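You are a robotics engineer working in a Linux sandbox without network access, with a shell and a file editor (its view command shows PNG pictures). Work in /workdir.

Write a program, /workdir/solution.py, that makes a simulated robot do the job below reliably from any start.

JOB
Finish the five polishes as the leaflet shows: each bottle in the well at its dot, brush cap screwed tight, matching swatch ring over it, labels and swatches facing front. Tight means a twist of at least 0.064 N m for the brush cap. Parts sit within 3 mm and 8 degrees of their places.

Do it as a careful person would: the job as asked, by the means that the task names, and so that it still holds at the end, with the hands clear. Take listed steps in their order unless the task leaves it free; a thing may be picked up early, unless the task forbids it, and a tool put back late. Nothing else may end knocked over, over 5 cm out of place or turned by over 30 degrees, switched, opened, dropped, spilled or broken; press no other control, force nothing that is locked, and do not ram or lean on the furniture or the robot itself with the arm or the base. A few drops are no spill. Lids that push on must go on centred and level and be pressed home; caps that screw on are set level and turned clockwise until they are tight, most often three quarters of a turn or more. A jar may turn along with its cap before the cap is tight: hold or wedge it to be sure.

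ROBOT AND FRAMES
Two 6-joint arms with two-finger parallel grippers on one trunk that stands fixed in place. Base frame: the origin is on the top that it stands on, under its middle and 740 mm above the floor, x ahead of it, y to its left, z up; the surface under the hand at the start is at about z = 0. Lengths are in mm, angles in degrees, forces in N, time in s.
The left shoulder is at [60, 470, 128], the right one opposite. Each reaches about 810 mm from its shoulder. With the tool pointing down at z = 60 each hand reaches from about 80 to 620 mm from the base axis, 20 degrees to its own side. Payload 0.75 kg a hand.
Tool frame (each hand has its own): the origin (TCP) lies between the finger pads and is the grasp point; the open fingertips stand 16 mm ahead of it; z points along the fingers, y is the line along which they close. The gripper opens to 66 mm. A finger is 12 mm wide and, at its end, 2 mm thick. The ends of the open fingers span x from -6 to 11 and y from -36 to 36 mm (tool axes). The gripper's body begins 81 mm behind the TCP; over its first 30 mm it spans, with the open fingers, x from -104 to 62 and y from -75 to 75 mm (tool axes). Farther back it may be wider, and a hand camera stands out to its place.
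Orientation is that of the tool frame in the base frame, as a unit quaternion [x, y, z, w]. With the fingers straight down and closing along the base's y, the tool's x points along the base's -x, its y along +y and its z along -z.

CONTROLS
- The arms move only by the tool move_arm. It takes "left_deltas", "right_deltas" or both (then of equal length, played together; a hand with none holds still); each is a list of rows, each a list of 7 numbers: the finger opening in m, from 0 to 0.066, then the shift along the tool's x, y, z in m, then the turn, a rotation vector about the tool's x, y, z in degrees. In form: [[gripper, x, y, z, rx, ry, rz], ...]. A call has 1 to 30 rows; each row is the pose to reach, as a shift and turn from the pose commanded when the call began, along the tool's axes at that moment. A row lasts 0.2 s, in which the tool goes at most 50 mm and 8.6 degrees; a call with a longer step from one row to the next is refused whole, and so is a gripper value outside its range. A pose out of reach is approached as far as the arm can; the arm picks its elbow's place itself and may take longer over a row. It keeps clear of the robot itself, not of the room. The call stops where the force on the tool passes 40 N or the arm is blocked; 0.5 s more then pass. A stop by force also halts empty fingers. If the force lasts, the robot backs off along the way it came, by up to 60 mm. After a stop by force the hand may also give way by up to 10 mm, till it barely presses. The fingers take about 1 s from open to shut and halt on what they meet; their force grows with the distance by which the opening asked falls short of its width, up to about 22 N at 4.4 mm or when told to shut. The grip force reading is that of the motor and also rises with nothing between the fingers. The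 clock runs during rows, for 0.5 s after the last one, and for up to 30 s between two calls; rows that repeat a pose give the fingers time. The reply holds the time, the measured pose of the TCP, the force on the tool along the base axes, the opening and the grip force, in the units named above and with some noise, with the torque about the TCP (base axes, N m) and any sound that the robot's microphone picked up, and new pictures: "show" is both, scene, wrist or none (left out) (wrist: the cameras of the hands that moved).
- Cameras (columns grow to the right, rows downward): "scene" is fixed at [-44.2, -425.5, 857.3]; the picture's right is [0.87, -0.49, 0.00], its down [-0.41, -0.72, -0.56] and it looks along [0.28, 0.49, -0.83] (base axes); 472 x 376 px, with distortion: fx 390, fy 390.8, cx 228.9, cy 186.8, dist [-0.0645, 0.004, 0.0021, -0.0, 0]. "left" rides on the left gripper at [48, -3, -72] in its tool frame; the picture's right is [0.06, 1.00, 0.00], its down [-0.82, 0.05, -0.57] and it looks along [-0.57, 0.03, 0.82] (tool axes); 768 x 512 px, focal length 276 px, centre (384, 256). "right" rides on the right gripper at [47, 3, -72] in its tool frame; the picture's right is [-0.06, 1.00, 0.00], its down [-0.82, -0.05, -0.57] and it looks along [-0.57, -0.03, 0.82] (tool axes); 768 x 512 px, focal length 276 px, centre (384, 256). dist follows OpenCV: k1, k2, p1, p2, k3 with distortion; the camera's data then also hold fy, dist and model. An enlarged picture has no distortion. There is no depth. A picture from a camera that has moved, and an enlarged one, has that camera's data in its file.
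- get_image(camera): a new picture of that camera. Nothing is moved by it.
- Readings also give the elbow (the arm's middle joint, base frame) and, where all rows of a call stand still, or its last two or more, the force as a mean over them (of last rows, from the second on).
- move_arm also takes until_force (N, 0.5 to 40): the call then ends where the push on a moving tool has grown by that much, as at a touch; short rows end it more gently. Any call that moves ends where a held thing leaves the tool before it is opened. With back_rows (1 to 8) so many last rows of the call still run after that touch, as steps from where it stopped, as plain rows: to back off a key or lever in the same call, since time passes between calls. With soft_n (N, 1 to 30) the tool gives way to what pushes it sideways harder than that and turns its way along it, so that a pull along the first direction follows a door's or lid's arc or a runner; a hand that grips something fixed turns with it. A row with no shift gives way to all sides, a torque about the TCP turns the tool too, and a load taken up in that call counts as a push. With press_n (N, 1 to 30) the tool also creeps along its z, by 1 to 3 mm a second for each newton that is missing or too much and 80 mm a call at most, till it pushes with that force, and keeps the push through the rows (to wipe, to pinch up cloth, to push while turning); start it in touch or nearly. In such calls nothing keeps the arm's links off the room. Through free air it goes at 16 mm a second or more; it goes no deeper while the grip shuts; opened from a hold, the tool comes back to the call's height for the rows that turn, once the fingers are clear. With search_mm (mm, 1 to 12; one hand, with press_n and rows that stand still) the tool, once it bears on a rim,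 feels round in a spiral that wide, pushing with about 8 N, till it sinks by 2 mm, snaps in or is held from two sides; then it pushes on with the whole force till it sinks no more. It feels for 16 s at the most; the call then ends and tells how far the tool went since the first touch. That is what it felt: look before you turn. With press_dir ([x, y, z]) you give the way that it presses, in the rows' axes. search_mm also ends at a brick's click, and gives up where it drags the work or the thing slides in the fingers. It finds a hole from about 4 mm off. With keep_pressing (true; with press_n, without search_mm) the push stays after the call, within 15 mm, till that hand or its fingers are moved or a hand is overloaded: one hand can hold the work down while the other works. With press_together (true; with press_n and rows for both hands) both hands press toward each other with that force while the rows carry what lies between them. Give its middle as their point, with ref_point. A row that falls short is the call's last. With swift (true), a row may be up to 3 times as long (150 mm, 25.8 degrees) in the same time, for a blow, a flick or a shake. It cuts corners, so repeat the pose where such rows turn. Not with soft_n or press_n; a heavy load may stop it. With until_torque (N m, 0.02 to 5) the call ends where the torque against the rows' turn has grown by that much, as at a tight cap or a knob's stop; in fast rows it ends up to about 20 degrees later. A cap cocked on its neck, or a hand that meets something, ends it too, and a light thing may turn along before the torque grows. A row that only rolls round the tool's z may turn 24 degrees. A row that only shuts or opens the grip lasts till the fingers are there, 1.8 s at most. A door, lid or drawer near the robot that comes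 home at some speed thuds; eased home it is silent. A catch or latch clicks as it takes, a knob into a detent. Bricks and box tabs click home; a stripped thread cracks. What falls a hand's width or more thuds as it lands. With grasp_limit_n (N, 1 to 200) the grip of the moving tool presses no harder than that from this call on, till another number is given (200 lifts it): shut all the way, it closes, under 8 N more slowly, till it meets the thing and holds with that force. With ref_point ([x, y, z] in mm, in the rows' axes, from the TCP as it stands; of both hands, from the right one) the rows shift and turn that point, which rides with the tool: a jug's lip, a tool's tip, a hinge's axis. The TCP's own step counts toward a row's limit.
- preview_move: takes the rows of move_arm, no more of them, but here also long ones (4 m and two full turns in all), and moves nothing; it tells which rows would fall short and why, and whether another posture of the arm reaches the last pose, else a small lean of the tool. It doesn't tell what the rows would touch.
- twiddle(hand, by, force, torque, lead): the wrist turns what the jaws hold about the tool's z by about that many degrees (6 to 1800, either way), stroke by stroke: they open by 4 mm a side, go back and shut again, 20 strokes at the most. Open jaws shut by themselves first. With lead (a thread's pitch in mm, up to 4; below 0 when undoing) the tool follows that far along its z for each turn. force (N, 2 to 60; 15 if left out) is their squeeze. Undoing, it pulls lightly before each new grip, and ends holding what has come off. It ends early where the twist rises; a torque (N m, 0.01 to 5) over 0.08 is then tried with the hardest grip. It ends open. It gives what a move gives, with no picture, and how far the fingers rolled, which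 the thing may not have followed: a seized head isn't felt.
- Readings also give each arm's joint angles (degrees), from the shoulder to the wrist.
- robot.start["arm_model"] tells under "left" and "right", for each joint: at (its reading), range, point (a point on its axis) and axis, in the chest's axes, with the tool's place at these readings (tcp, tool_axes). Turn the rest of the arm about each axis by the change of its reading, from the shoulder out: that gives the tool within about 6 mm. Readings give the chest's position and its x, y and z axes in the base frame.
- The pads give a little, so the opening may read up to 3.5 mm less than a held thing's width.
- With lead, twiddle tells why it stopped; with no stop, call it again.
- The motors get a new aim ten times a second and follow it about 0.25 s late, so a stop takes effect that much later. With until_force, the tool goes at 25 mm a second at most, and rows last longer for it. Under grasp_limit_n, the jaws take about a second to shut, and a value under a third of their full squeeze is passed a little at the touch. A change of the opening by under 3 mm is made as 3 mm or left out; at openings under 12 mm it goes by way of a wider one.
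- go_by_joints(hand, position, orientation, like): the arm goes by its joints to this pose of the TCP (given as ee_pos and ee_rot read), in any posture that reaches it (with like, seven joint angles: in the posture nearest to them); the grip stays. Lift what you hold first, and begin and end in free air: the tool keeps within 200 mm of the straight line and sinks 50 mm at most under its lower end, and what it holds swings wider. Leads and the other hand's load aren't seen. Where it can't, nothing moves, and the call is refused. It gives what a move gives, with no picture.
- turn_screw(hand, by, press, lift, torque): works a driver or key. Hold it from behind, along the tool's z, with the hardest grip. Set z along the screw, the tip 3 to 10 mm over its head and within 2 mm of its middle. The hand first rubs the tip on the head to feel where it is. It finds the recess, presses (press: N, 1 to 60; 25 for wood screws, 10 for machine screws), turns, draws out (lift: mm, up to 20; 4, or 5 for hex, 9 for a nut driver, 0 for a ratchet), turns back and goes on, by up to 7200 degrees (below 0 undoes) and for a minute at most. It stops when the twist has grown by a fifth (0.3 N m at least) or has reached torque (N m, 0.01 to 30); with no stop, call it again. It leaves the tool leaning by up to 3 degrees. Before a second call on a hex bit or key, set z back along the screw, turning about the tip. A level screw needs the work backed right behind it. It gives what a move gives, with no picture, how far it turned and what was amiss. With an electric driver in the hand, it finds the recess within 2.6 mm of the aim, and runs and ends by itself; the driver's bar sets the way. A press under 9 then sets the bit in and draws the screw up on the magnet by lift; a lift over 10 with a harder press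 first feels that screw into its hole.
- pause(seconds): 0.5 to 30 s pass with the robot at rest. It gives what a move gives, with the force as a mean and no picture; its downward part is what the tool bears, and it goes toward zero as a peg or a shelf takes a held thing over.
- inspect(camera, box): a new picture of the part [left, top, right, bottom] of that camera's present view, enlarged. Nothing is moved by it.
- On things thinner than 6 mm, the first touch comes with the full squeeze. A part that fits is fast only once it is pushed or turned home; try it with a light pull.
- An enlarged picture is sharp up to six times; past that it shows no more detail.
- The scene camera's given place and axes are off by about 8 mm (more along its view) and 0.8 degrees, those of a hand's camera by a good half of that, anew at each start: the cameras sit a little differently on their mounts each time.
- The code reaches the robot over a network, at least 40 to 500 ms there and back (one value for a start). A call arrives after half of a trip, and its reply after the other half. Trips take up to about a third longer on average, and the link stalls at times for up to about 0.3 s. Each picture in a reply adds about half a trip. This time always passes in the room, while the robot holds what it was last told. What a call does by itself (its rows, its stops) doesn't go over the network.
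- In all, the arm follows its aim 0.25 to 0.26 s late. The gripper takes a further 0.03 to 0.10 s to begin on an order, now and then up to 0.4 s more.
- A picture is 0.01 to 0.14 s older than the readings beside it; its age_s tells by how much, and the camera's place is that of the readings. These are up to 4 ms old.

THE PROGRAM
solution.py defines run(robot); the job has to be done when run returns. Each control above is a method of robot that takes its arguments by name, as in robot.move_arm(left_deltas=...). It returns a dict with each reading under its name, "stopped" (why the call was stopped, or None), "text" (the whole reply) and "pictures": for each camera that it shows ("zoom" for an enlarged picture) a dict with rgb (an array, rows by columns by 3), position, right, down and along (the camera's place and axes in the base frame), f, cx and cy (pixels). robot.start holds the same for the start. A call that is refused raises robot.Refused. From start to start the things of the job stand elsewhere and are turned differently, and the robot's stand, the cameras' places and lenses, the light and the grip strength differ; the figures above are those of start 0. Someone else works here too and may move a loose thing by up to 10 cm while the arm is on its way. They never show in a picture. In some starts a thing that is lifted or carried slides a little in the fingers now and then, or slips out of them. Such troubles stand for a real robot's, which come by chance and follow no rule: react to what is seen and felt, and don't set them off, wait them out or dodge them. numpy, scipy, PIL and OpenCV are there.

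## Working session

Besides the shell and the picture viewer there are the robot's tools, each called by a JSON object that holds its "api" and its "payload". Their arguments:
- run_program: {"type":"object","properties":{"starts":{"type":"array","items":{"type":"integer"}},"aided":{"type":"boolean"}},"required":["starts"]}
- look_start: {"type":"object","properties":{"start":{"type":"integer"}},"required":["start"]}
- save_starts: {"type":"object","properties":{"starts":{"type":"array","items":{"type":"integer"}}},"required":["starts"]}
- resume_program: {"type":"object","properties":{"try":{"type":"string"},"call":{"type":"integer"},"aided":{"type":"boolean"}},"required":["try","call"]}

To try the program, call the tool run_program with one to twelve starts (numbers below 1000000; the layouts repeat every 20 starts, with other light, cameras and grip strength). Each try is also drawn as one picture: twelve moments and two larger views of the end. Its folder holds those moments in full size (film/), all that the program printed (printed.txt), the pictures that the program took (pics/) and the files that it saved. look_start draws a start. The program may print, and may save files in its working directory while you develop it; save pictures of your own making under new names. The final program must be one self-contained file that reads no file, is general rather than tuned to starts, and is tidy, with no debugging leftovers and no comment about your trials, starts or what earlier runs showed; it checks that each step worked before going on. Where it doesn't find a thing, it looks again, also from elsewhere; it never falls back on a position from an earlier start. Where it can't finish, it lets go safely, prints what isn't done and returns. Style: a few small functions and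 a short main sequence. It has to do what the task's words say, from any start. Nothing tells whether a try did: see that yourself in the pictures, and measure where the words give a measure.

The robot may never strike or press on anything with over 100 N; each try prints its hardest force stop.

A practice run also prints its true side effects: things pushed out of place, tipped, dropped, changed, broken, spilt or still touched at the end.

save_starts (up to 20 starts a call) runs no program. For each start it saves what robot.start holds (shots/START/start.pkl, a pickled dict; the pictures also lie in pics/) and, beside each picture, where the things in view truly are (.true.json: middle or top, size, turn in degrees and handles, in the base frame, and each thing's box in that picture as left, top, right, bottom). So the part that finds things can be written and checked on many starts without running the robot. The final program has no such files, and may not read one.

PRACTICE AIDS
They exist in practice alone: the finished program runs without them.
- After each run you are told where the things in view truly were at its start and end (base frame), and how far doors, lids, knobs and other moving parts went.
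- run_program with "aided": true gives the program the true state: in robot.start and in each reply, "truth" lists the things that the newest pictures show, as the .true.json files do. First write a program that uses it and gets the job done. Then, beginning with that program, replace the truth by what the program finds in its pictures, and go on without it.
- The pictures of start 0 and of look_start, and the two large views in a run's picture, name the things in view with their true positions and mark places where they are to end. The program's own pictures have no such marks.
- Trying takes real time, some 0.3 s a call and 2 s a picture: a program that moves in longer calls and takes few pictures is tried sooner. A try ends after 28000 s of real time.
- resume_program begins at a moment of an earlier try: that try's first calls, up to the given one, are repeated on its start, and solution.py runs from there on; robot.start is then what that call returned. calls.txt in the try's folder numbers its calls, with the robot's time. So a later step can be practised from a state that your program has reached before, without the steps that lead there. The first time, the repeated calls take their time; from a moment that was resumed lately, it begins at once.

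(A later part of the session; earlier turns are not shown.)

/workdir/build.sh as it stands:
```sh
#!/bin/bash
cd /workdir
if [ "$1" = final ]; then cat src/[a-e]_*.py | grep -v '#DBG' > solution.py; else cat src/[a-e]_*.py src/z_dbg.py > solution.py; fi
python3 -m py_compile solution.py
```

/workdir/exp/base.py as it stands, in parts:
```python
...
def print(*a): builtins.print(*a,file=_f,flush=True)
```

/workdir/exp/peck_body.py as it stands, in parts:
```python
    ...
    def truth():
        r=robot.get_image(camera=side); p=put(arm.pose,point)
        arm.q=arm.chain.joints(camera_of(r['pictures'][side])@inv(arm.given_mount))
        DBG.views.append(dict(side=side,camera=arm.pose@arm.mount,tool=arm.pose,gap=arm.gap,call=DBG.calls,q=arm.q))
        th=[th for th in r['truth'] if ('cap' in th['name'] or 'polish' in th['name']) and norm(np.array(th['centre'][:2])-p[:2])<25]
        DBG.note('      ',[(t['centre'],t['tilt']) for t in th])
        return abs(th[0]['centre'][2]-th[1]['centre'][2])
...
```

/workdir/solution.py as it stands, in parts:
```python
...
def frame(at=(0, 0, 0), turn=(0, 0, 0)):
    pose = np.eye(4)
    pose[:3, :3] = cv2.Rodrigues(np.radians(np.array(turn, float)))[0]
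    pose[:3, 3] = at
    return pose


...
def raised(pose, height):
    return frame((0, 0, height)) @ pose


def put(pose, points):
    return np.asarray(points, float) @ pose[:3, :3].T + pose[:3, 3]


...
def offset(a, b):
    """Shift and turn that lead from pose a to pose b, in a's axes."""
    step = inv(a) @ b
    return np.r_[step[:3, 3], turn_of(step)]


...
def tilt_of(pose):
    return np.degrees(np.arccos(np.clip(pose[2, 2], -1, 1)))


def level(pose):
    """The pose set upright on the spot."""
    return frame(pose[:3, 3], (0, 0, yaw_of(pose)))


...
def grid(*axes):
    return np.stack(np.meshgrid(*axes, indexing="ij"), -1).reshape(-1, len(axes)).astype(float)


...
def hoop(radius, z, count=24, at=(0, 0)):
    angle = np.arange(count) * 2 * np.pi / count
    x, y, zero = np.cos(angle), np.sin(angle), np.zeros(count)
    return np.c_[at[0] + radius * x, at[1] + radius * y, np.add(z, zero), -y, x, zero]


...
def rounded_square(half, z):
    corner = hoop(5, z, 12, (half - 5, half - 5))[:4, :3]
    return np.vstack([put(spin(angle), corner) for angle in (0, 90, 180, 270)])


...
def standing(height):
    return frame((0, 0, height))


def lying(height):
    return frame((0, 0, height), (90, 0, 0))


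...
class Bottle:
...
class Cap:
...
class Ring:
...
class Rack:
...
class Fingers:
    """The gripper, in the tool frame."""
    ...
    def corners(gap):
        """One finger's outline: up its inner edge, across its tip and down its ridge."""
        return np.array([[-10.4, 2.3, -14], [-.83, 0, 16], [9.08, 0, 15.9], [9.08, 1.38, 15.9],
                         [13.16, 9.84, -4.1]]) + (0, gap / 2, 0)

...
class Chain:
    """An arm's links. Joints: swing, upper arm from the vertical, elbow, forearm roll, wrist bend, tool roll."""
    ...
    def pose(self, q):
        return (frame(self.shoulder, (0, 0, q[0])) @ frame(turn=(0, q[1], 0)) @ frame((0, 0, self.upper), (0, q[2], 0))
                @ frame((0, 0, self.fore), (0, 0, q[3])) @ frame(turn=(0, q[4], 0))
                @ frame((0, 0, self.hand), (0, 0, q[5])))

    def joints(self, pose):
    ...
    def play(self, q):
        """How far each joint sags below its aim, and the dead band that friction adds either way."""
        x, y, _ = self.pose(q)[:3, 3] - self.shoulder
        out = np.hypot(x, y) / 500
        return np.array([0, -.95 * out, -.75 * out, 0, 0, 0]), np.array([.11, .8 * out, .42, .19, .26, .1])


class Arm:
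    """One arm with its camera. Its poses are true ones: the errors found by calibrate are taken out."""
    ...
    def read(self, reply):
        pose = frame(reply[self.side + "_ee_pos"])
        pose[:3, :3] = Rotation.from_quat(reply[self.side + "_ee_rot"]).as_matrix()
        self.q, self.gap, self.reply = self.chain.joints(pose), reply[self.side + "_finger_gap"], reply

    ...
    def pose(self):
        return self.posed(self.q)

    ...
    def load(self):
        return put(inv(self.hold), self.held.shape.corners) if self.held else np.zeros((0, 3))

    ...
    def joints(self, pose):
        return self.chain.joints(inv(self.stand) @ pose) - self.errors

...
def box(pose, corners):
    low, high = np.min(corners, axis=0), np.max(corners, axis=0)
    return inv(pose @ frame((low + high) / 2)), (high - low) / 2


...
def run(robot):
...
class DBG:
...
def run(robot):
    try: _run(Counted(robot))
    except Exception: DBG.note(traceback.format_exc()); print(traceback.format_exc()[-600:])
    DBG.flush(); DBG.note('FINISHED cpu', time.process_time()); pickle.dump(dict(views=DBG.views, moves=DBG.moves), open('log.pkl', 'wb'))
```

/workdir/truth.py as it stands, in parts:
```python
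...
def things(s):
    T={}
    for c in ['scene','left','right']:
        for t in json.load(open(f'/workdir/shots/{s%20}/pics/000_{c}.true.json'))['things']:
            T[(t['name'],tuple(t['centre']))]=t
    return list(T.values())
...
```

```bash
cd /workdir && cat src/e_job.py; cat src/z_dbg.py
```

```text
# ---------------------------------------------------------------- handling

def over(tool, height):
    """The tool's pose drawn up by this much in the plane between its fingers."""
    up = np.array([0, 0, 1]) - tool[2, 1] * tool[:3, 1]
    return frame(up / norm(up) * height) @ tool


def aside(tool, distance):
    """The tool's pose shifted toward its camera's side; less so the more it leans that way already."""
    side = tool[:3, 0] * (1, 1, 0)
    return frame(side / norm(side) * distance * max(0, 1 - tilt_of(tool @ DOWN) / 35)) @ tool


def holding(arm, part):
    return abs(arm.gap - part.shape.width + 1.2) < 2.5


def see_in_hand(arm, view):
    """Measures where the part now sits in the fingers."""
    part, expected = arm.held, arm.carried
    if not holding(arm, part):
        raise Trouble(f"the {part} has slipped out")
    whole = copy.copy(view)
    whole.clear = np.pad(np.ones(np.subtract(view.clear.shape, 6), "f4"), 3)
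    pad = arm.pose @ frame(part.shape.pad)
    poses = [pad @ frame(turn=(0, pitch, 0)) @ inv(pad) @ expected for pitch in span(18, 3)]
    shifts = grid(span(7, .7), [0], span(9.1, .7)) @ pad[:3, :3].T
    pose = match(whole, part.shape, poses, shifts, view.paint(part.colour))
    pose, fit = refine(whole, part.shape, pose, (2, 2, 2, 2, 2, 2))
    DBG.fit(view, part.shape, pose, fit, -99)  #DBG
    DBG.note('in hand', part, fit, offset(expected, pose))  #DBG
    if fit > .45:
        arm.hold = inv(pose) @ arm.pose
    part.pose = arm.carried


def grab(bench, arm, part, hold):
    """Closes the fingers on the part, after a last look at it from just above."""
    arm.opening = Fingers.open
    bench.go(arm, over(part.tool(hold), 44))
    view = arm.look(part.middle, 2)
    if not bench.see(view, part, 8, [part.pose @ spin(turn) for turn in (-6, 6) if part.shape is not Cap]):
        part.lose(part.middle)
        raise Trouble(f"the {part} is no longer where it was")
    tool = part.tool(hold)
    arm.grip(part.opening)
    arm.settle(over(tool, 14), 1.5)
    arm.shift(tool, 4, touching=part.lies)
    if not part.lies:
        arm.settle(tool, 1)
    arm.grip(0)
    DBG.note('gap', arm.gap, offset(tool, arm.pose))  #DBG
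    if not holding(arm, part):
        raise Trouble(f"the fingers have missed the {part}")
    arm.held, arm.hold = part, hold
    if part.lies:
        arm.hold = hold @ frame(offset(part.pose @ hold, arm.pose)[:3] * (1, 0, 1))


def hover(bench, arm, goal, height, zoom=2):
    """Carries the part to a little over the goal, and gives a view of both."""
    bench.go(arm, aside(raised(goal @ arm.hold, height), -20 * (arm.held.shape is Ring)))
    view = arm.look(put(goal, (0, 0, height)), zoom)
    see_in_hand(arm, view)
    return view


def lower(arm, goal, entry, end=0, point=(0, 0, 0)):
    """Lowers the part to this end height over the goal. At the entry height that point of it has to slip in."""
    tool, point = goal @ arm.hold, put(inv(arm.hold), point)
    arm.shift(raised(tool, entry + 4), 6)
    arm.settle(raised(tool, entry + 4), 1, point)
    for height in [entry - 8] * (entry - 8 > end + 4) + [end]:
        arm.shift(raised(tool, height), 3, touching=True)
        left = put(arm.pose, point) - put(raised(tool, height), point)
        DBG.note('lowered', height, left, arm.reply[arm.side + '_force'])  #DBG
        if left[2] > 5:
            raise Trouble(f"the {arm.held} does not go in")


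def release(arm):
    """Lets go, draws back and gives a view of the part."""
    part, arm.held.pose = arm.held, arm.carried
    arm.grip(part.shape.width + 10)
    arm.held = None
    return step_back(arm, part)


def step_back(arm, part):
    above = arm.within_reach(raised(arm.pose, 44))
    arm.shift(above, 8)
    arm.opening = Fingers.open
    arm.shift(arm.within_reach(aside(arm.aloft(above, arm.load), 30)), 8)
    return arm.look(part.middle, 2)


def set_down(bench, arm, places):
    """Stands the part on the table, at the easiest of these places."""
    part = arm.held
    place = easiest_end(arm, part.shape, arm.pose, arm.hold, places, bench.obstacles())[1]
    if place is None:
        raise Trouble(f"there is no place to put the {part} down")
    hover(bench, arm, place, 15, 1.5)
    lower(arm, place, 0, -3)
    view = release(arm)
    if not bench.see(view, part):
        part.lose(place[:3, 3])


def fetch(bench, part, goal):
    """Gets the part into a hand that can take it to the goal, by way of the table if need be.

    Gives the arm and the goal, which for a cap is turned to suit the hand.
    """
    goals = [(goal @ spin(turn), 0) for turn in (Cap.turns if part.shape is Cap else [0])]
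    for _ in range(4):
        arm, places = next((arm for arm in bench.arms if arm.held is part), None), []
        if arm is None:
            bench.search([part])
            if part.pose is None:
                raise Trouble(f"the {part} is nowhere to be seen")
            bench.read_label(part)
            cost, arm, hold = bench.plan(part, goals if part.front_known else [])
            if cost > 60 and part.shape is not Cap:
                places = bench.stopovers(part, goals)
                cost, arm, hold = min((cost, arm, hold), bench.plan(part, places), key=lambda way: way[0])
            if arm is None:
                raise Trouble(f"neither hand can take the {part}")
            DBG.note('PLAN', part, len(places), cost, arm.side, 'lean', tilt_of(hold @ DOWN), arm.joints(part.tool(hold)))  #DBG
            grab(bench, arm, part, hold)
            arm.shift(arm.within_reach(over(arm.pose, 35)), 6)
        cost, end = easiest_end(arm, part.shape, arm.pose, arm.hold, goals, bench.obstacles())
        if end is not None and part.front_known:
            DBG.note('END', cost, arm.joints(end @ arm.hold))  #DBG
            return arm, end
        if part.shape is Cap:
            break
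        set_down(bench, arm, places or bench.stopovers(part, goals))
    raise Trouble(f"the {part} can't be brought to its place")


def recover(bench):
    """Draws the hands up from whatever they touch, and notes what they have dropped."""
    for arm in bench.arms:
        if arm.held and not holding(arm, arm.held):
            arm.held.lose(arm.pose[:3, 3])
            arm.held = None
        if not arm.held and arm.gap < 40:
            arm.grip(arm.gap + 10)
        arm.shift(arm.within_reach(arm.aloft(arm.pose, arm.load)), 8)


def leave(bench, arm):
    """Lays down what the hand still holds, and parks it."""
    if arm.held:
        part = arm.held
        places = bench.stopovers(part, [])
        if part.shape is Cap:
            places = [(raised(place, Cap.brush), cost) for place, cost in places]
        set_down(bench, arm, places)
    bench.park(arm)


# ---------------------------------------------------------------- the leaflet's steps

DITHER = [(0, 0), (0, 0), (0, 0), (.7, 0), (-.7, 0), (0, 0), (1.4, 0), (-1.4, 0)]


def require(bench, arm, seen):
    """A place in the rack that isn't seen where it was has moved with the rack."""
    if not seen:
        bench.find_rack_again(arm)
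        raise Trouble("the rack is not as it was")


def stand_bottle(bench, polish):
    bottle, depth = polish.bottle, Rack.half[2] - Rack.floor
    arm, goal = fetch(bench, bottle, level(bench.well(polish)))
    require(bench, arm, bench.see_rack(hover(bench, arm, goal, depth + 14, 1.3)))
    lower(arm, level(bench.well(polish)), depth, -2)
    view = release(arm)
    if not bench.see(view, bottle):
        bottle.lose(bottle.middle)
        raise Trouble("the bottle is not in its well")
    bench.see_label(view, bottle)
    bench.see_rack(view)
    DBG.note('BOTTLE', offset(bench.well(polish), bottle.pose))  #DBG
    if (abs(offset(bench.well(polish), bottle.pose)) > (3.5, 3.5, 3.5, 4, 4, 7)).any():
        raise Trouble("the bottle does not sit right in its well")


def rim_height(bench, view, polish):
    """How high the cap's rim is over the bottle's base; None unless the view shows the cap on the bottle."""
    if not (bench.see(view, polish.cap, 8) and bench.see(view, polish.bottle)):
        return None
    shoulder, rim = put(polish.bottle.pose, (0, 0, Bottle.height)), polish.cap.pose[:3, 3]
    DBG.note('RIM', Bottle.height + view.height_over(shoulder, rim), rim - shoulder, tilt_of(polish.cap.pose), tilt_of(polish.bottle.pose))  #DBG
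    return Bottle.height + view.height_over(shoulder, rim) if norm((rim - shoulder)[:2]) < 5 else None


def peck(bench, arm, bottle):
    """Sets the cap lightly on the neck, again and again, till it slips over it. Its brush is in the bottle."""
    felt = np.inf
    for count, dither in enumerate(DITHER):
        view = arm.look(arm.carried[:3, 3], 3)
        see_in_hand(arm, view)
        rim = put(inv(arm.hold), (0, 0, 0))
        hanging = frame(put(arm.carried, (0, 0, 4 - Bottle.neck)), (0, 0, yaw_of(bottle.pose)))
        if not bench.see(view, bottle, 4, [hanging]):
            raise Trouble("the bottle is out of sight")
        neck = put(bottle.pose, (0, 0, Bottle.neck))
        DBG.note('hovering', arm.carried[:3, 3] - neck, 'felt', felt - neck[2])  #DBG
        if arm.carried[2, 3] < neck[2] - 2:
            return
        if norm((arm.carried[:3, 3] - neck)[:2]) > 5:
            raise Trouble("the brush has missed the bottle")
        ray = (neck - view.camera[:3, 3]) / norm(neck - view.camera[:3, 3])
        if abs(felt - neck[2]) < 2.5:
            neck = neck + ray * (felt - neck[2]) * ray[2] / (ray[2] ** 2 + .1)
        target = put(frame(neck, (0, 0, np.degrees(np.arctan2(ray[1], ray[0])))), (*dither, 0))
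        tool = frame(target, (0, 0, yaw_of(arm.carried))) @ arm.hold
        DBG.pecks += 1  #DBG
        if DBG.pecks % 2:  #DBG
            arm.shift(raised(tool, 4), 2.5)  #DBG
            arm.shift(raised(tool, -6), 2.5, touching=True)  #DBG
        else:  #DBG
            arm.shift(raised(tool, 4), 2.5)
            arm.dip(rim, target, 6)
        DBG.contact(bench, arm, bottle, target, ray)  #DBG
        if arm.carried[2, 3] < target[2] - 2.5:
            return
        felt = min(felt, arm.carried[2, 3])
        arm.shift(raised(tool, arm.carried[2, 3] - target[2] + 9), 3)


def seat_cap(bench, polish):
    bottle = polish.bottle
    if polish.cap is None:
        taken = [other.cap for other in bench.polishes]
        polish.cap = min((cap for cap in bench.caps if cap not in taken),
                         key=lambda cap: (2, 0) if cap.pose is None else (cap.lies, -cap.pose[1, 3]))
    cap, neck = polish.cap, level(bottle.pose @ frame((0, 0, Bottle.neck)))
    if cap in bench.resting() and norm(offset(neck, cap.pose)[:3]) < 8:
        _, arm, hold = bench.plan(cap, [(cap.pose, 0)])
        if arm is None:
            raise Trouble("neither hand can take the cap")
        grab(bench, arm, cap, hold)
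        arm.shift(raised(arm.pose, 8), 3)
    else:
        arm, neck = fetch(bench, cap, neck)
        require(bench, arm, bench.see(hover(bench, arm, neck, Cap.brush + 9, 2.5), bottle))
        neck[:3, 3] = put(bottle.pose, (0, 0, Bottle.neck))
        lower(arm, neck, Cap.brush, 10, (0, 0, -Cap.brush))
    peck(bench, arm, bottle)
    seat = frame(put(bench.well(polish), (0, 0, Bottle.neck - 8)) - arm.carried[:3, 3])
    arm.shift(raised(arm.pose, min(seat[2, 3], 0)), 2.5, touching=True)
    bottle.pose[2, 3] = bench.well(polish)[2, 3]
    height = rim_height(bench, release(arm), polish)
    if height is None:
        cap.lose(cap.middle)
    if height is None or height > Bottle.neck - 2.5:
        raise Trouble("the cap has not slipped over the neck")


def tighten(arm, tool):
    """Turns the cap clockwise, stroke by stroke, till it twists back at the fingers. Tells whether it does."""
    for _ in range(6):
        arm.settle(tool, 1)
        arm.grip(0, force=16)
        twist = arm.roll(280, 10, until_torque=.09)
        if arm.reply["stopped"]:
            twists = [arm.roll(9, 3) for _ in range(3)]
            DBG.note('  stopped', arm.reply['stopped'], twist, np.array(twists), arm.q[5])  #DBG
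            twist = max(twists)
        DBG.note('stroke', twist, arm.q[5], arm.gap, offset(tool, arm.pose)[:3])  #DBG
        arm.grip(Cap.width + 9)
        if twist > .16:
            return True
        arm.roll(arm.joints(tool)[5] - arm.q[5], 20)
    return False


def screw_cap(bench, polish):
    cap = polish.cap
    arm = min(bench.arms, key=lambda arm: norm(arm.chain.shoulder - cap.middle))

    def wound_back():
        axis = frame((*polish.bottle.pose[:2, 3] / 2 + cap.middle[:2] / 2, cap.pose[2, 3]))
        tool = arm.within_reach(axis @ grasp(Cap, 0, 0, (0, 0, 6)))
        return arm.posed(np.r_[arm.joints(tool)[:5], -150])

    arm.opening = Fingers.open
    bench.go(arm, raised(wound_back(), 42))
    require(bench, arm, rim_height(bench, arm.look(cap.middle, 2.5), polish) is not None)
    arm.grip(Cap.width + 9)
    arm.shift(wound_back(), 5)
    tight = tighten(arm, wound_back())
    cap.pose[2, 3] = polish.bottle.pose[2, 3] + Bottle.height + 1
    height = rim_height(bench, step_back(arm, cap), polish)
    if not tight or height is None or height > Bottle.height + 3.5 or tilt_of(cap.pose) > 4:
        raise Trouble("the cap is not screwed down tight")


def ring_goal(bench, polish):
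    """The ring's place on the bottle's shoulder. It is turned halfway with the bottle, which has play in its well."""
    well = level(bench.well(polish, Bottle.height))
    return well @ spin(np.clip(yaw_of(inv(well) @ polish.bottle.pose), -4, 4) / 2)


def ring_sits(bench, view, polish):
    ring, cap = polish.ring, polish.cap
    if not (bench.see(view, cap) and bench.see(view, ring)):
        return False
    top = put(cap.pose, (0, 0, Cap.height))
    below = view.height_over(put(ring.pose, (0, 0, Ring.height)), top)
    DBG.note('RING', below, offset(ring_goal(bench, polish), ring.pose), top - put(bench.well(polish), (0, 0, 71)))  #DBG
    return (abs(below - (Cap.height + 1 - Ring.height)) < 3
            and (abs(offset(ring_goal(bench, polish), ring.pose)) < (4.5, 4.5, 5, 6, 6, 5)).all())


def hang_ring(bench, polish):
    ring, cap = polish.ring, polish.cap
    arm, goal = fetch(bench, ring, ring_goal(bench, polish))
    require(bench, arm, bench.see(hover(bench, arm, goal, Cap.height + 13), cap))
    goal[:3, 3] = put(cap.pose, (0, 0, Cap.height)) - (0, 0, Cap.height + 1)
    lower(arm, goal, Cap.height + 1, -1)
    view = release(arm)
    if not ring_sits(bench, view, polish):
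        if not bench.see(view, ring, 8):
            ring.lose(ring.middle)
        raise Trouble("the ring does not sit right")


def work_through(bench, step, polishes):
    """Does the step for each polish that is in order so far, trying again where it goes wrong."""
    for polish in [polish for polish in polishes if polish.fault is None]:
        for _ in range(6):
            try:
                if polish.fault:
                    recover(bench)
                DBG.note('=====', step.__name__, polish.colour)  #DBG
                step(bench, polish)
                polish.fault = None
                break
            except (Trouble, bench.left.robot.Refused) as trouble:
                polish.fault = str(trouble)
                DBG.note('TROUBLE', trouble)  #DBG
        if polish.fault:
            clear_hands(bench)


def clear_hands(bench):
    for arm in bench.arms:
        for _ in range(3):
            try:
                recover(bench)
                leave(bench, arm)
                break
            except (Trouble, arm.robot.Refused) as trouble:
                print(f"The {arm.side} hand is not clear yet: {trouble}")


def run(robot):
    bench = Bench(robot)
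    DBG.bench = bench  #DBG
    try:
        bench.calibrate(bench.right)
        bench.calibrate(bench.left)
        from_left = sorted(bench.polishes, key=lambda polish: -bench.well(polish)[1, 3])
        bench.search(bench.bottles)
        work_through(bench, stand_bottle, from_left[::-1])
        bench.search(bench.caps + bench.rings)
        bench.note_holder()
        work_through(bench, seat_cap, from_left)
        work_through(bench, screw_cap, from_left[::-1])
        work_through(bench, hang_ring, from_left)
    except (Trouble, robot.Refused) as trouble:
        print(f"The job is not done: {trouble}")
    clear_hands(bench)
    for polish in bench.polishes:
        if polish.fault:
            print(f"The {polish.colour} polish is not done: {polish.fault}")


import pickle, time, traceback
np.set_printoptions(precision=2, suppress=True, linewidth=200)
class DBG:
    f = open('log.txt', 'w'); views = []; moves = []; last = None; im = None; bench = None; t = 0; calls = 0; pecks = 0; sounds = []
    def note(*a):
        print('%4.0f c%d v%d' % (DBG.t, DBG.calls, len(DBG.views) - 1), *[('%.2f' % x if isinstance(x, (float, np.floating)) else x) for x in a], file=DBG.f, flush=True)
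    def parts(ps):
        for p in ps: DBG.note(' ', p, None if p.pose is None else (p.pose[:3, 3].round(), round(yaw_of(p.pose)), round(tilt_of(p.pose)), p.front_known))
    def move(arm, before, aim, aims, q, touching):
        DBG.moves.append(dict(side=arm.side, before=before, aim=aim, aims=np.array(aims[-2:]), n=len(aims), goal=q, q=arm.q, touching=touching, t=DBG.t, stopped=arm.reply['stopped'], load=arm.held is not None, F=arm.reply[arm.side + '_force'], trim=arm.trim.copy()))
        if arm.reply['stopped']: DBG.note('STOPPED', arm.side, arm.reply['stopped'])
    def flush():
        if DBG.last is not None: cv2.imwrite('v%03d.jpg' % (len(DBG.views) - 1), DBG.im, [cv2.IMWRITE_JPEG_QUALITY, 85])
    def view(arm, view, picture):
        DBG.flush(); DBG.last = view.rgb; DBG.im = view.rgb[..., ::-1].copy(); b = DBG.bench
        DBG.views.append(dict(side=arm.side, camera=view.camera, tool=arm.pose, gap=arm.gap, call=DBG.calls, q=arm.q, zoom=view.zoom, lens={k: picture[k] for k in ('f', 'cx', 'cy')}, hold=arm.hold,
            held=arm.held and b.parts.index(arm.held), rack=b.rack, parts=[None if p.pose is None else p.pose.copy() for p in b.parts]))
    def fit(view, shape, pose, fit, floor):
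        if view.rgb is not DBG.last or fit < .3: return
        uv = view.trace(pose, visible_edges(view, shape, pose, floor))[0]
        for u in uv[(sample(view.clear, uv) > .5)]: cv2.circle(DBG.im, tuple(int(a * 8) for a in u), 7, (0, 255, 0) if fit > .55 else (255, 128, 0), -1, cv2.LINE_AA, 3)
    def contact(bench, arm, bottle, target, ray):
        turn = spin(-np.degrees(np.arctan2(ray[1], ray[0]))); felt = arm.carried[:3, 3] - target
        view = arm.look(arm.carried[:3, 3], 3); hold, pose, cp = arm.hold, bottle.pose, arm.held.pose
        see_in_hand(arm, view); bench.see(view, bottle, 4)
        DBG.note('PECK', 'AB'[DBG.pecks % 2], 'in' if felt[2] < -2.5 else 'no', 'steep %.0f' % np.degrees(np.arccos(-ray[2])), 'felt', put(turn, felt), 'seen', put(turn, arm.carried[:3, 3] - put(bottle.pose, (0, 0, 47))), 'tilts', tilt_of(arm.carried), tilt_of(bottle.pose))
        arm.hold, bottle.pose, arm.held.pose = hold, pose, cp
class Counted:
    def __init__(s, r): s.r = r; s.start = r.start; s.Refused = r.Refused
    def __getattr__(s, n):
        def call(**k):
            out = getattr(s.r, n)(**k); DBG.calls += 1; DBG.t = out.get('t', DBG.t)
            for l in out.get('text', '').split('\n'):
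                if any(w in l for w in ('sound', 'heard', 'thud', 'crack', 'click', 'out of reach', 'short')): DBG.note('TEXT', l[:160])
            return out
        return call
_run = run
def run(robot):
    try: _run(Counted(robot))
    except Exception: DBG.note(traceback.format_exc()); print(traceback.format_exc()[-600:])
    DBG.flush(); DBG.note('FINISHED cpu', time.process_time()); pickle.dump(dict(views=DBG.views, moves=DBG.moves), open('log.pkl', 'wb'))
```

```bash
cd /workdir && cat truth.py; cat t4.py; cat t_off.py; cat mont.py; python3 -c "
import truth
for t in truth.things(1): print(t)
" | head -30
```

```text
import json,numpy as np
def things(s):
    T={}
    for c in ['scene','left','right']:
        for t in json.load(open(f'/workdir/shots/{s%20}/pics/000_{c}.true.json'))['things']:
            T[(t['name'],tuple(t['centre']))]=t
    return list(T.values())
if __name__=='__main__':
    for s in range(20):
        r=[t for t in things(s) if 'rack' in t['name']][0]
        a=np.radians(r['yaw']); u=np.array([np.cos(a),np.sin(a)]); v=np.array([-u[1],u[0]])
        W=np.array([np.array(r['centre'][:2])+u*58*k+v*9 for k in range(-2,3)]); W=W[np.argsort(-W[:,1])]
        print(s,r['centre'],r['yaw'],'L',np.linalg.norm(W-[60,470],axis=1).round(),'R',np.linalg.norm(W-[60,-470],axis=1).round())
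exec(open('t_off.py').read()); exec(open('src/e_job.py').read())
for s in range(0,20):
    st=pickle.load(open(f'shots/{s}/start.pkl','rb')); b=Bench(FakeRobot(st)); T=things(s); t0=time.time()
    P=lambda t,z: frame((*t['centre'][:2],z),(0,0,t['yaw']))
    b.rack=P([t for t in T if 'rack' in t['name']][0],0)
    for p,t in zip(b.bottles,[t for t in T if 'bottle' in t['name']]): p.pose=P(t,6)
    for p,t in zip(b.rings,[t for t in T if 'ring' in t['name']]): p.pose=P(t,6)@frame((0,2,0))
    for p,t in zip(b.caps,[t for t in T if 'cap' in t['name'] and t['tilt']<9]): p.pose=P(t,38)
    order=sorted(range(5),key=lambda i:put(b.rack,Rack.wells[i])[1]); out=[]
    def go(p,goal):
        if p.pose is None: out.append('-'); return
        w=b.plan(p,goal); tag=''
        if w is None:
            w=b.plan(p,relay_spot(b,p))
            if w: tag='%s%.0f>'%(w[1].side[0],w[0]); p.pose=w[3]; w=b.plan(p,goal)
        out.append(tag+('FAIL' if w is None else '%s%.0f/%.0f'%(w[1].side[0],tilt_of(w[2]@DOWN),w[0]))); p.pose=goal
    for i in order: go(b.bottles[i],b.rack@frame(Rack.wells[i]))
    out.append('|')
    for c,i in zip(b.caps,order[::-1]): go(c,b.rack@frame(Rack.wells[i]+(0,0,39)))
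    out.append('|')
    for i in order: go(b.rings[i],b.rack@frame(Rack.wells[i]+(0,0,36)))
    print(s,' '.join(out),'%.0fs'%(time.time()-t0))
import pickle,sys,time
for f in ['a_shapes','b_vision','c_arm']: exec(open(f'src/{f}.py').read())
np.set_printoptions(precision=2,suppress=True,linewidth=170)
from mont import mont
from truth import things
def draw(view,items):
    im=(view.image*(.6+.4*view.clear[...,None]))[...,::-1].astype('u1').copy()
    for shape,pose,txt in items:
        uv=view.trace(pose,shape.edges(view.eye(pose)))[0]
        for u in uv[(abs(uv)<2000).all(1)]: cv2.circle(im,tuple(int(a*8) for a in u),5,(0,255,0),-1,cv2.LINE_AA,3)
        cv2.putText(im,txt,tuple(int(a) for a in np.clip(uv.max(0),20,[700,500])),0,.45,(255,255,0),1)
    return im
class FakeRobot:
    def __init__(s,start): s.start=start
    def get_image(s,camera): return {'pictures':{camera:s.pic}}
class _D:
    def __getattr__(s,n): return lambda *a,**k:None
DBG=_D()
exec(open('src/d_bench.py').read())
import sys,cv2,numpy as np
def mont(files,cols,w,out,labels=None):
    ims=[]
    for i,f in enumerate(files):
        im=cv2.imread(f) if isinstance(f,str) else f
        h=int(im.shape[0]*w/im.shape[1]); im=cv2.resize(im,(w,h),interpolation=cv2.INTER_AREA if w<im.shape[1] else cv2.INTER_CUBIC)
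        cv2.putText(im,str(labels[i] if labels else i),(4,16),0,0.55,(0,255,0),2)
        ims.append(im)
    H=max(i.shape[0] for i in ims)
    ims=[cv2.copyMakeBorder(i,0,H-i.shape[0],0,0,0) for i in ims]
    while len(ims)%cols: ims.append(np.zeros_like(ims[0]))
    cv2.imwrite(out,np.vstack([np.hstack(ims[i:i+cols]) for i in range(0,len(ims),cols)]))
if __name__=='__main__':
    import os
    fs=sys.argv[4:]
    mont(fs,int(sys.argv[2]),int(sys.argv[3]),sys.argv[1],[os.path.basename(f)[:-4] for f in fs])
{'name': 'house color rack', 'centre': [311.0, 48.0, 11.0], 'size': [300.0, 77.0, 21.0], 'yaw': -93.0, 'tilt': 0, 'foot_top_z': [0.0, 21.0]}
{'name': 'house polish bottle', 'centre': [266.0, 421.0, 30.0], 'size': [30.0, 30.0, 47.0], 'yaw': -87.0, 'tilt': 0, 'foot_top_z': [6.0, 53.0]}
{'name': 'house polish bottle', 'centre': [260.0, 353.0, 30.0], 'size': [30.0, 30.0, 47.0], 'yaw': -101.0, 'tilt': 0, 'foot_top_z': [6.0, 53.0]}
{'name': 'house polish bottle', 'centre': [251.0, 267.0, 30.0], 'size': [30.0, 30.0, 47.0], 'yaw': -139.0, 'tilt': 0, 'foot_top_z': [6.0, 53.0]}
{'name': 'house polish bottle', 'centre': [335.0, 384.0, 30.0], 'size': [30.0, 30.0, 47.0], 'yaw': -98.0, 'tilt': 0, 'foot_top_z': [6.0, 53.0]}
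{'name': 'house polish bottle', 'centre': [349.0, 311.0, 30.0], 'size': [30.0, 30.0, 47.0], 'yaw': -162.0, 'tilt': 0, 'foot_top_z': [6.0, 53.0]}
{'name': 'swatch ring', 'centre': [243.0, -164.0, 19.0], 'size': [27.0, 31.0, 26.0], 'yaw': -90.0, 'tilt': 0, 'foot_top_z': [6.0, 32.0]}
{'name': 'swatch ring', 'centre': [243.0, -210.0, 19.0], 'size': [27.0, 31.0, 26.0], 'yaw': -90.0, 'tilt': 0, 'foot_top_z': [6.0, 32.0]}
{'name': 'swatch ring', 'centre': [243.0, -256.0, 19.0], 'size': [27.0, 31.0, 26.0], 'yaw': -90.0, 'tilt': 0, 'foot_top_z': [6.0, 32.0]}
{'name': 'swatch ring', 'centre': [243.0, -302.0, 19.0], 'size': [27.0, 31.0, 26.0], 'yaw': -90.0, 'tilt': 0, 'foot_top_z': [6.0, 32.0]}
{'name': 'swatch ring', 'centre': [244.0, -362.0, 19.0], 'size': [27.0, 31.0, 26.0], 'yaw': 77.0, 'tilt': 0, 'foot_top_z': [6.0, 32.0]}
{'name': 'brush cap', 'centre': [312.0, -165.0, 41.0], 'size': [18.0, 18.0, 62.0], 'yaw': -90.0, 'tilt': 0, 'foot_top_z': [10.0, 72.0]}
{'name': 'brush cap', 'centre': [312.0, -211.0, 41.0], 'size': [18.0, 18.0, 62.0], 'yaw': -90.0, 'tilt': 0, 'foot_top_z': [10.0, 72.0]}
{'name': 'brush cap', 'centre': [312.0, -257.0, 41.0], 'size': [18.0, 18.0, 62.0], 'yaw': -90.0, 'tilt': 0, 'foot_top_z': [10.0, 72.0]}
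{'name': 'brush cap', 'centre': [285.0, -310.0, 15.0], 'size': [18.0, 18.0, 62.0], 'yaw': 86.0, 'tilt': 91, 'foot_top_z': [6.0, 24.0]}
{'name': 'brush cap', 'centre': [312.0, -349.0, 41.0], 'size': [18.0, 18.0, 62.0], 'yaw': -90.0, 'tilt': 0, 'foot_top_z': [10.0, 72.0]}
```

```bash
mkdir -p /workdir/fake && cd /workdir && cat > fake.py <<'EOF'
"""Crude stand-in for the simulator: for catching exceptions and logic errors only."""
import sys, os, pickle, time, colorsys
sys.path.insert(0, '/workdir')
exec(open('/workdir/solution.py').read())
from truth import things
RGB = dict(red=(190, 25, 30), yellow=(225, 195, 40), teal=(25, 150, 145), purple=(110, 50, 160), pink=(235, 130, 180), gold=(190, 140, 70))
class Refused(Exception): pass
class Thing:
    def __init__(s, shape, colour, pose): s.shape, s.colour, s.pose, s.turned, s.on = shape, colour, pose, 0, None
class Fake:
    Refused = Refused
    def __init__(s, n, events=()):
        s.rng = np.random.default_rng(n); s.events = dict(events); s.n = 0; s.grabs = 0
        s.start = pickle.load(open(f'/workdir/shots/{n % 20}/start.pkl', 'rb')); T = things(n); s.t = 0
        P = lambda t, z: frame((*t['centre'][:2], z), (0, 0, t['yaw']))
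        s.rack = P([t for t in T if 'rack' in t['name']][0], 0); s.things = []
        for c, t in zip(s.rng.permutation(Rack.colours), [t for t in T if 'bottle' in t['name']]): s.things.append(Thing(Bottle, c, P(t, 6)))
        for c, t in zip(s.rng.permutation(Rack.colours), [t for t in T if 'ring' in t['name']]): s.things.append(Thing(Ring, c, P(t, 6) @ frame((0, 2, 0))))
        for t in [t for t in T if 'cap' in t['name']]:
            s.things.append(Thing(Cap, 'gold', P(t, 38) if t['tilt'] < 9 else frame(t['centre'], (0, 0, t['yaw'] + 90)) @ frame(turn=(91, 0, 0)) @ frame((0, 0, -3))))
        row = sorted((t.pose[:3, 3] * (1, 1, 0) for t in s.things if t.shape is Cap and tilt_of(t.pose) < 9), key=lambda p: p[1]); x, y, _ = row[-1] - row[0]
        s.holder = put(frame(row[0], (0, 0, np.degrees(np.arctan2(y, x)))), grid((-20, np.hypot(x, y) + 20), (-14.5, 14.5), (0, 38)))
        s.arms = {}
        for side in ('left', 'right'):
            a = Arm(s, side, None); a.err = s.rng.normal(size=6) * (.4, .5, .5, 1.5, 1.5, 1.5); a.tm = a.given_mount @ frame(s.rng.normal(size=3) * 2, s.rng.normal(size=3) * .2)
            a.thing = None; a.gap = 66; a.tz = 0; s.arms[side] = a
        print('things', len(s.things))
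    def true(s, a): return a.chain.pose(a.q + a.err)
    def support(s, t):
        """lowest z of origin"""
        p = t.pose[:3, 3]; r = put(inv(s.rack), p); inrack = (abs(r[:2]) < Rack.half[:2] + 10).all()
        if tilt_of(t.pose) > 45: return 14
        if t.shape is Bottle:
            if inrack:
                d = abs(Rack.wells[:, :2] - r[:2]).max(1); return 9.3 if d.min() < 2.5 or p[2] < 19 else 21
            return 6 if p[0] > 215 and abs(p[1]) > 150 else 0
        for b in s.things:
            if b.shape is Bottle and b is not t and put(inv(s.rack), b.pose[:3, 3])[2] < 22 and b.pose[2, 3] > 8:
                d = norm((b.pose[:3, 3] - p)[:2]); z = b.pose[2, 3]
                if t.shape is Cap and d < 8:
                    if d < .9 or t.on is b: return z + 42 - 5 * min(t.turned, 720) / 720
                    return z + 47
                if t.shape is Ring and d < 10: return z + 36 if d < 2.5 or p[2] < z + 68 else z + 71
        if t.shape is Cap: return 38 if p[0] > 215 and p[1] < -120 else 28
        return 21 if inrack else 6 if p[0] > 215 and abs(p[1]) > 150 else 0
    def move_arm(s, left_deltas=None, right_deltas=None, until_torque=None, **k):
        side = 'left' if left_deltas is not None else 'right'; rows = np.array(left_deltas or right_deltas); a = s.arms[side]; stopped = None
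        steps = np.diff(np.vstack([np.zeros(7), rows]), axis=0)[:, 1:]
        if len(rows) > 30 or len(rows) < 1 or rows[:, 0].max() > .066 or rows[:, 0].min() < 0: raise Refused('rows %d' % len(rows))
        for i, st in enumerate(steps):
            if norm(st[:3]) > .05 or norm(st[3:]) > (24 if norm(st[:5]) < 1e-9 else 8.6): print('REFUSED', i, st); raise Refused('long row')
        p0 = a.chain.pose(a.aim); a.tz = 0
        for row in rows:
            s.t += .2; aim = a.chain.joints(p0 @ frame(row[1:4] * 1000, row[4:]))
            if (aim < Chain.low - 8).any() or (aim > Chain.high + 8).any(): print('LIMIT', side, aim)
            a.aim = aim; sag, band = a.chain.play(aim); q5 = a.q[5]
            a.q = np.clip(a.q, aim - sag - band, aim - sag + band) + s.rng.normal(size=6) * .02 * (abs(row[1:]).max() > 0); t = a.thing
            if t:
                if t.shape is Cap and t.on:
                    t.turned += max(a.q[5] - q5, 0); a.tz = .065 if t.turned < 720 else .25
                    if until_torque and t.turned > 720: stopped = 'torque'; a.aim = a.q; break
                    t.pose[2, 3] = s.support(t)
                else:
                    t.pose = s.true(a) @ inv(t.hold); pen = s.support(t) - t.pose[2, 3]
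                    if pen > 0: a.q = a.chain.joints(raised(s.true(a), pen)) - a.err; t.pose = s.true(a) @ inv(t.hold)
                    if t.shape is Cap:
                        for b in s.things:
                            if b.shape is Bottle and norm((b.pose - t.pose)[:2, 3]) < 3 and t.pose[2, 3] < b.pose[2, 3] + 42.5: t.on = b
                    if s.events.get(('drop', s.grabs)) and t.pose[2, 3] > 70:
                        s.events.pop(('drop', s.grabs)); a.thing = None; a.gap = 0; stopped = 'the held thing left the tool'; a.aim = a.q; print('DROP', t.shape.name)
                        t.pose = frame((*t.pose[:2, 3] + s.rng.normal(size=2) * 10, 0), (0, 0, s.rng.uniform(0, 360))) @ (standing(6) if t.shape is Ring else lying(14 if t.shape is Cap else 21)); break
        o = rows[-1, 0] * 1000
        if a.thing and o > a.gap + 1:
            t, a.thing = a.thing, None; t.pose = level(t.pose); t.pose[2, 3] = s.support(t); r = put(inv(s.rack), t.pose[:3, 3])
            if t.shape is Bottle and t.pose[2, 3] == 9.3:
                w = Rack.wells[abs(Rack.wells[:, 0] - r[0]).argmin()]; t.pose[:3, 3] = put(s.rack, w + np.clip(r - w, -.9, .9))
            for b in s.things:
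                if t.shape is not Bottle and b.shape is Bottle and norm((b.pose - t.pose)[:2, 3]) < 4 and t.pose[2, 3] < b.pose[2, 3] + 44: t.pose[:2, 3] = b.pose[:2, 3]
        if not a.thing:
            tool = s.true(a); before, a.gap = a.gap, o
            for t in s.things if o < 5 < before else []:
                pts = put(inv(tool) @ t.pose, grid([0], [0], np.arange(0, t.shape.height, 1.)))
                k = norm(pts - (3, 0, 8), axis=1).argmin()
                if abs(pts[k] - (3, 0, 8))[[0, 2]].max() < 9 and abs(pts[k, 1]) < 8:
                    if t.on and t.turned < 90: t.on = t.on
                    if not t.on: t.pose = frame(-tool[:3, 1] * pts[k, 1]) @ t.pose
                    a.thing, t.hold, a.gap = t, inv(t.pose) @ tool, t.shape.width - 1; s.grabs += not t.on; s.t += 1
                    if s.events.pop(('shove', s.grabs), None):
                        u = [u for u in s.things if u.shape is t.shape and u is not t and u.pose[2, 3] < 7][0]; u.pose = frame((-70, 30, -6)) @ u.pose; print('SHOVE', u.shape.name, u.colour)
        s.t += .9
        return s.reply(stopped)
    def reply(s, stopped=None, pictures=None):
        r = dict(t=s.t, stopped=stopped, text='', pictures=pictures)
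        for side, a in s.arms.items():
            p = a.chain.pose(a.q)
            r.update({side + '_ee_pos': p[:3, 3].round(1), side + '_ee_rot': Rotation.from_matrix(p[:3, :3]).as_quat().round(3), side + '_finger_gap': a.gap, side + '_force': np.zeros(3), side + '_torque': np.array([0, 0, a.tz])})
        return r
    def render(s, side, box=None):
        a = s.arms[side]; cam = s.true(a) @ a.tm; f, c = a.lens.focal, a.lens.centre; eye = cam[:3, 3]
        if box: z = 768 / (box[2] - box[0]); f, c = f * z, (c - box[:2] + .5) * z - .5
        im = np.full((512, 768, 3), (120, 125, 130), 'u1'); ci = inv(cam)
        def fill(points, colour):
            p = put(ci, points)
            if p[:, 2].min() < 3: p = p[p[:, 2] > 3]
            if len(p) < 3: return
            uv = np.clip(p[:, :2] / p[:, 2:] * f + c, -20000, 20000); h = cv2.convexHull(uv.astype('f4'))[:, 0]
            cv2.fillConvexPoly(big, ((h * 3 + 1) * 16).astype('i4'), tuple(int(x) for x in colour), cv2.LINE_8, 4)
        big = cv2.resize(im, None, fx=3, fy=3)
        H = lambda *k: hoop(*k)[:, :3]
        fill(put(s.rack, grid((-150, 150), (-38.4, 38.4), (0, 21))), (150, 150, 150)); fill(put(s.rack, grid((-150, 150), (-38.4, 38.4), [21])), (200, 200, 200))
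        for d, w, col in zip(Rack.dots, Rack.wells, Rack.colours):
            fill(put(s.rack, H(8.7, 21, 32, d[:2])), RGB[col]); fill(put(s.rack, grid((-15.85, 15.85), (-15.85, 15.85), [21]) + w * (1, 1, 0)), (130, 130, 130))
        fill(s.holder, (70, 70, 80))
        def key(t): return (-round(norm((t.pose[:3, 3] - eye)[:2]) / 12) if not any(t is b.thing for b in s.arms.values()) else 99, t.pose[2, 3] + (t.shape is Cap) * 5)
        def sort(t):
            base = [b for b in s.things if b.shape is Bottle and norm((b.pose - t.pose)[:2, 3]) < 6]
            return (key(base[0] if base and key(t)[0] < 99 else t)[0], key(t)[1])
        for t in sorted(s.things, key=sort):
            col = np.array(RGB[t.colour]); P = lambda p: put(t.pose, p); e = put(inv(t.pose), eye)
            if t.shape is Bottle:
                b = P(Bottle.body); b[:, 2] = np.maximum(b[:, 2], 21 if t.pose[2, 3] == 9.3 else 0); fill(b, col * .8); fill(P(rounded_square(13.5, 36)), col)
                if e[1] < -15: fill(P(grid((-11, 11), [-15], (14, 33))), (235, 235, 235))
                fill(P(np.vstack([H(6.08, 36), H(6.08, 47)])), col * .55); fill(P(H(6.08, 47)), col * .9 + 20); fill(P(H(4.37, 47)), col * .3)
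            if t.shape is Cap:
                if t.pose[2, 3] > 66 or tilt_of(t.pose) > 45: fill(P(np.vstack([H(1.4, -28 if t.pose[2, 3] > 84 or tilt_of(t.pose) > 45 else -8), H(1.4, 0)])), (20, 20, 20))
                fill(P(Cap.body), col * .8)
                if e[2] > 34: fill(P(H(7.2, 34, 32)), col * 1.15)
            if t.shape is Ring:
                if e[1] > 0: fill(P(Ring.swatch), col)
                for k in range(36):
                    a0, a1 = np.radians([k * 10, k * 10 + 10.5]); u = np.array([[np.cos(a0), np.sin(a0), 0], [np.cos(a1), np.sin(a1), 0]])
                    fill(P(np.vstack([u * r + (0, 0, z) for r in (9.75, 13.5) for z in (0, 9)])), (170, 170, 170))
                for k in range(36):
                    a0, a1 = np.radians([k * 10, k * 10 + 10.5]); u = np.array([[np.cos(a0), np.sin(a0), 0], [np.cos(a1), np.sin(a1), 0]])
                    fill(P(np.vstack([u * r + (0, 0, 9) for r in (9.75, 13.5)])), (225, 225, 225))
                if e[1] <= 0: fill(P(Ring.swatch), col)
        for sd in (1, -1): fill(put(s.true(a), np.vstack([Fingers.corners(a.gap), [[-25, a.gap / 2 + 8, -60], [13, a.gap / 2 + 25, -40]]]) * (1, sd, 1)), (15, 15, 15))
        im = cv2.resize(big, (768, 512), interpolation=cv2.INTER_AREA); im = np.clip(im + s.rng.normal(size=im.shape) * 1.5, 0, 255).astype('u1')
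        g = a.chain.pose(a.q) @ a.given_mount; s.t += .5
        return dict(rgb=im, position=g[:3, 3], right=g[:3, 0], down=g[:3, 1], along=g[:3, 2], f=f, cx=c[0], cy=c[1])
    def get_image(s, camera): return s.reply(pictures={camera: s.render(camera)})
    def inspect(s, camera, box): return s.reply(pictures={'zoom': s.render(camera, box)})
if __name__ == '__main__':
    n = int(sys.argv[1]); os.makedirs(f'/workdir/fake/{n}', exist_ok=True); os.chdir(f'/workdir/fake/{n}'); os.system('rm -f v*.jpg'); DBG.f = open('log.txt', 'w')
    r = Fake(n, [((a.split(':')[0], int(a.split(':')[1])), 1) for a in sys.argv[2:]]); t0 = time.time(); run(r)
    print(n, 'sim %.0f wall %.0f calls' % (r.t, time.time() - t0), DBG.calls)
    for t in r.things:
        w = s = min((offset(r.rack @ frame(w), t.pose) for w in Rack.wells), key=lambda o: abs(o[0]))
        ok = abs(w[:2]).max() < 3 and abs(w[2] - {Bottle: 0, Cap: 37, Ring: 36}[t.shape]) < .5 and (t.shape is Cap or abs(w[5]) < 8)
        if not ok: print('BAD', t.colour, t.shape.name, w)
EOF
./build.sh && timeout 560 python3 fake.py 5; cut -c1-170 fake/5/log.txt | head -70
```

```text
things 15
Traceback (most recent call last):
  File "<string>", line 1444, in run
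  File "<string>", line 1392, in run
  File "<string>", line 1363, in work_through
  File "<string>", line 1201, in stand_bottle
  File "<string>", line 1094, in lower
TypeError: can't multiply sequence by non-int of type 'numpy.bool'

5 sim 70 wall 7 calls 39
BAD pink bottle [-0.01  0.32 15.69  0.36  0.39  0.1 ]
BAD purple bottle [-216.94    6.27   -3.3     0.      0.    -12.  ]
BAD yellow bottle [-148.71    3.94   -3.3     0.      0.     -1.  ]
BAD teal bottle [-246.     81.37   -3.3     0.      0.     -9.  ]
BAD red bottle [-187.56   73.19   -3.3    -0.     -0.   -169.  ]
BAD yellow ring [ 84.95 -68.35  -3.3    0.     0.    -7.  ]
BAD pink ring [130.61 -73.96  -3.3    0.     0.    -7.  ]
BAD teal ring [176.26 -79.56  -3.3    0.     0.    -7.  ]
BAD purple ring [221.92 -85.17  -3.3    0.     0.    -7.  ]
BAD red ring [267.58 -90.78  -3.3    0.     0.    -7.  ]
BAD gold cap [93.11 -1.85 28.7   0.    0.   -7.  ]
BAD gold cap [138.77  -7.46  28.7    0.     0.    -7.  ]
BAD gold cap [184.43 -13.06  28.7    0.     0.    -7.  ]
BAD gold cap [230.08 -18.67  28.7    0.     0.    -7.  ]
BAD gold cap [275.74 -24.27  28.7    0.     0.    -7.  ]
  17 c10 v4 misfit [0.47 0.1  0.19 0.3  0.43]
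  17 c10 v4 calibrated right 5 [ 0.06 -0.33 -0.41 -0.84 -0.91  1.09] [ 0.59 -0.56  1.16] [ 0.01 -0.01  3.05  0.16  0.32 -0.  ] [299.59  38.44] -83.07
  42 c23 v10 misfit [1.24 0.29 0.43 0.32 0.43]
  42 c23 v10 calibrated left 6 [ 0.08 -0.26  0.17 -0.93  1.13  2.85] [ 3.49  0.44 -0.23] [ 2.71 -5.66  2.92 -0.29  0.61  0.74] [297.44  40.26] -83.81
  45 c25 v11 spot red bottle 0 0.90 [338.12 348.79   5.85]
  45 c25 v11 spot yellow bottle 0 0.88 [274.86 302.31   5.28]
  45 c25 v11 spot teal bottle 0 0.50 [339.24 407.25   5.66]
  45 c25 v11 spot purple bottle 0 0.95 [268.78 369.68   6.31]
  45 c25 v11 spot pink bottle 0 0.87 [268.15 437.65   4.76]
  45 c25 v11 see red bottle 0.90 [ 0.1   0.01 -0.18  0.04 -0.01 -0.13]
  45 c25 v11 see yellow bottle 0.88 [ 0.03 -0.04 -0.38 -0.03  0.11 -0.3 ]
  45 c25 v11 see purple bottle 0.97 [-0.04  0.03 -0.03  0.02  0.08 -0.46]
  45 c25 v11 see pink bottle 0.87 [ 0.05  0.17 -0.36 -0.03  0.14 -0.1 ]
  47 c27 v12 spot teal bottle 0 0.08 [262.69  65.15   6.56]
  47 c27 v12 see red bottle 0.92 [ 0.35 -0.37  0.35 -0.04 -0.01  0.08]
  47 c27 v12 see purple bottle 0.95 [ 0.38 -0.21  0.25  0.06  0.1  -0.01]
  49 c29 v13 spot teal bottle 0 0.78 [340.57 406.8    5.6 ]
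  49 c29 v13 see red bottle 0.87 [-0.07 -0.65  0.3   0.02  0.03 -0.18]
  49 c29 v13 see teal bottle 0.79 [-0.18  0.18  0.18 -0.01 -0.01  2.02]
  49 c29 v13 see purple bottle 0.83 [ 0.47 -0.59 -0.18 -0.04 -0.15 -0.05]
  49 c29 v13   red bottle (array([339., 348.,   6.]), 18, 0, False)
  49 c29 v13   yellow bottle (array([275., 302.,   5.]), -84, 0, True)
  49 c29 v13   teal bottle (array([340., 407.,   6.]), 86, 0, False)
  49 c29 v13   purple bottle (array([270., 369.,   6.]), -5, 0, False)
  49 c29 v13   pink bottle (array([268., 438.,   4.]), -81, 0, True)
  49 c29 v13 ===== stand_bottle pink
  49 c29 v13 PLAN pink bottle 0 11.34 left lean 20.00 [ 10.03  -3.02 135.62 -24.95  49.77 106.14]
  54 c31 v14 see pink bottle 0.93 [ 1.37 -3.33 -1.32 -0.28 -0.2  -0.13]
  57 c33 v14 settle 1 [0.1  0.04 0.08]
  58 c34 v14 settle 0 [0.26 0.26 0.03]
  61 c35 v14 gap 29 [-0.21 -0.2   0.11  0.12 -0.05  0.  ]
  63 c36 v14 END 7.29 [-62.84  54.31  50.08  -6.71  56.04  21.42]
  68 c38 v15 in hand pink bottle 0.84 [-0.12  0.02  0.38  0.04 -0.14 -0.03]
  68 c38 v15 see rack 0.73 [ 0.69  0.86  0.56 -0.16 -0.08  0.03]
  70 c39 v15 settle 0 [-0.26 -0.15 -0.01]
  70 c39 v15 Traceback (most recent call last):
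  File "<string>", line 1444, in run
  File "<string>", line 1392, in run
  File "<string>", line 1363, in work_through
  File "<string>", line 1201, in stand_bottle
  File "<string>", line 1094, in lower
TypeError: can't multiply sequence by non-int of type 'numpy.bool'

  70 c39 v15 FINISHED cpu 7.88
```

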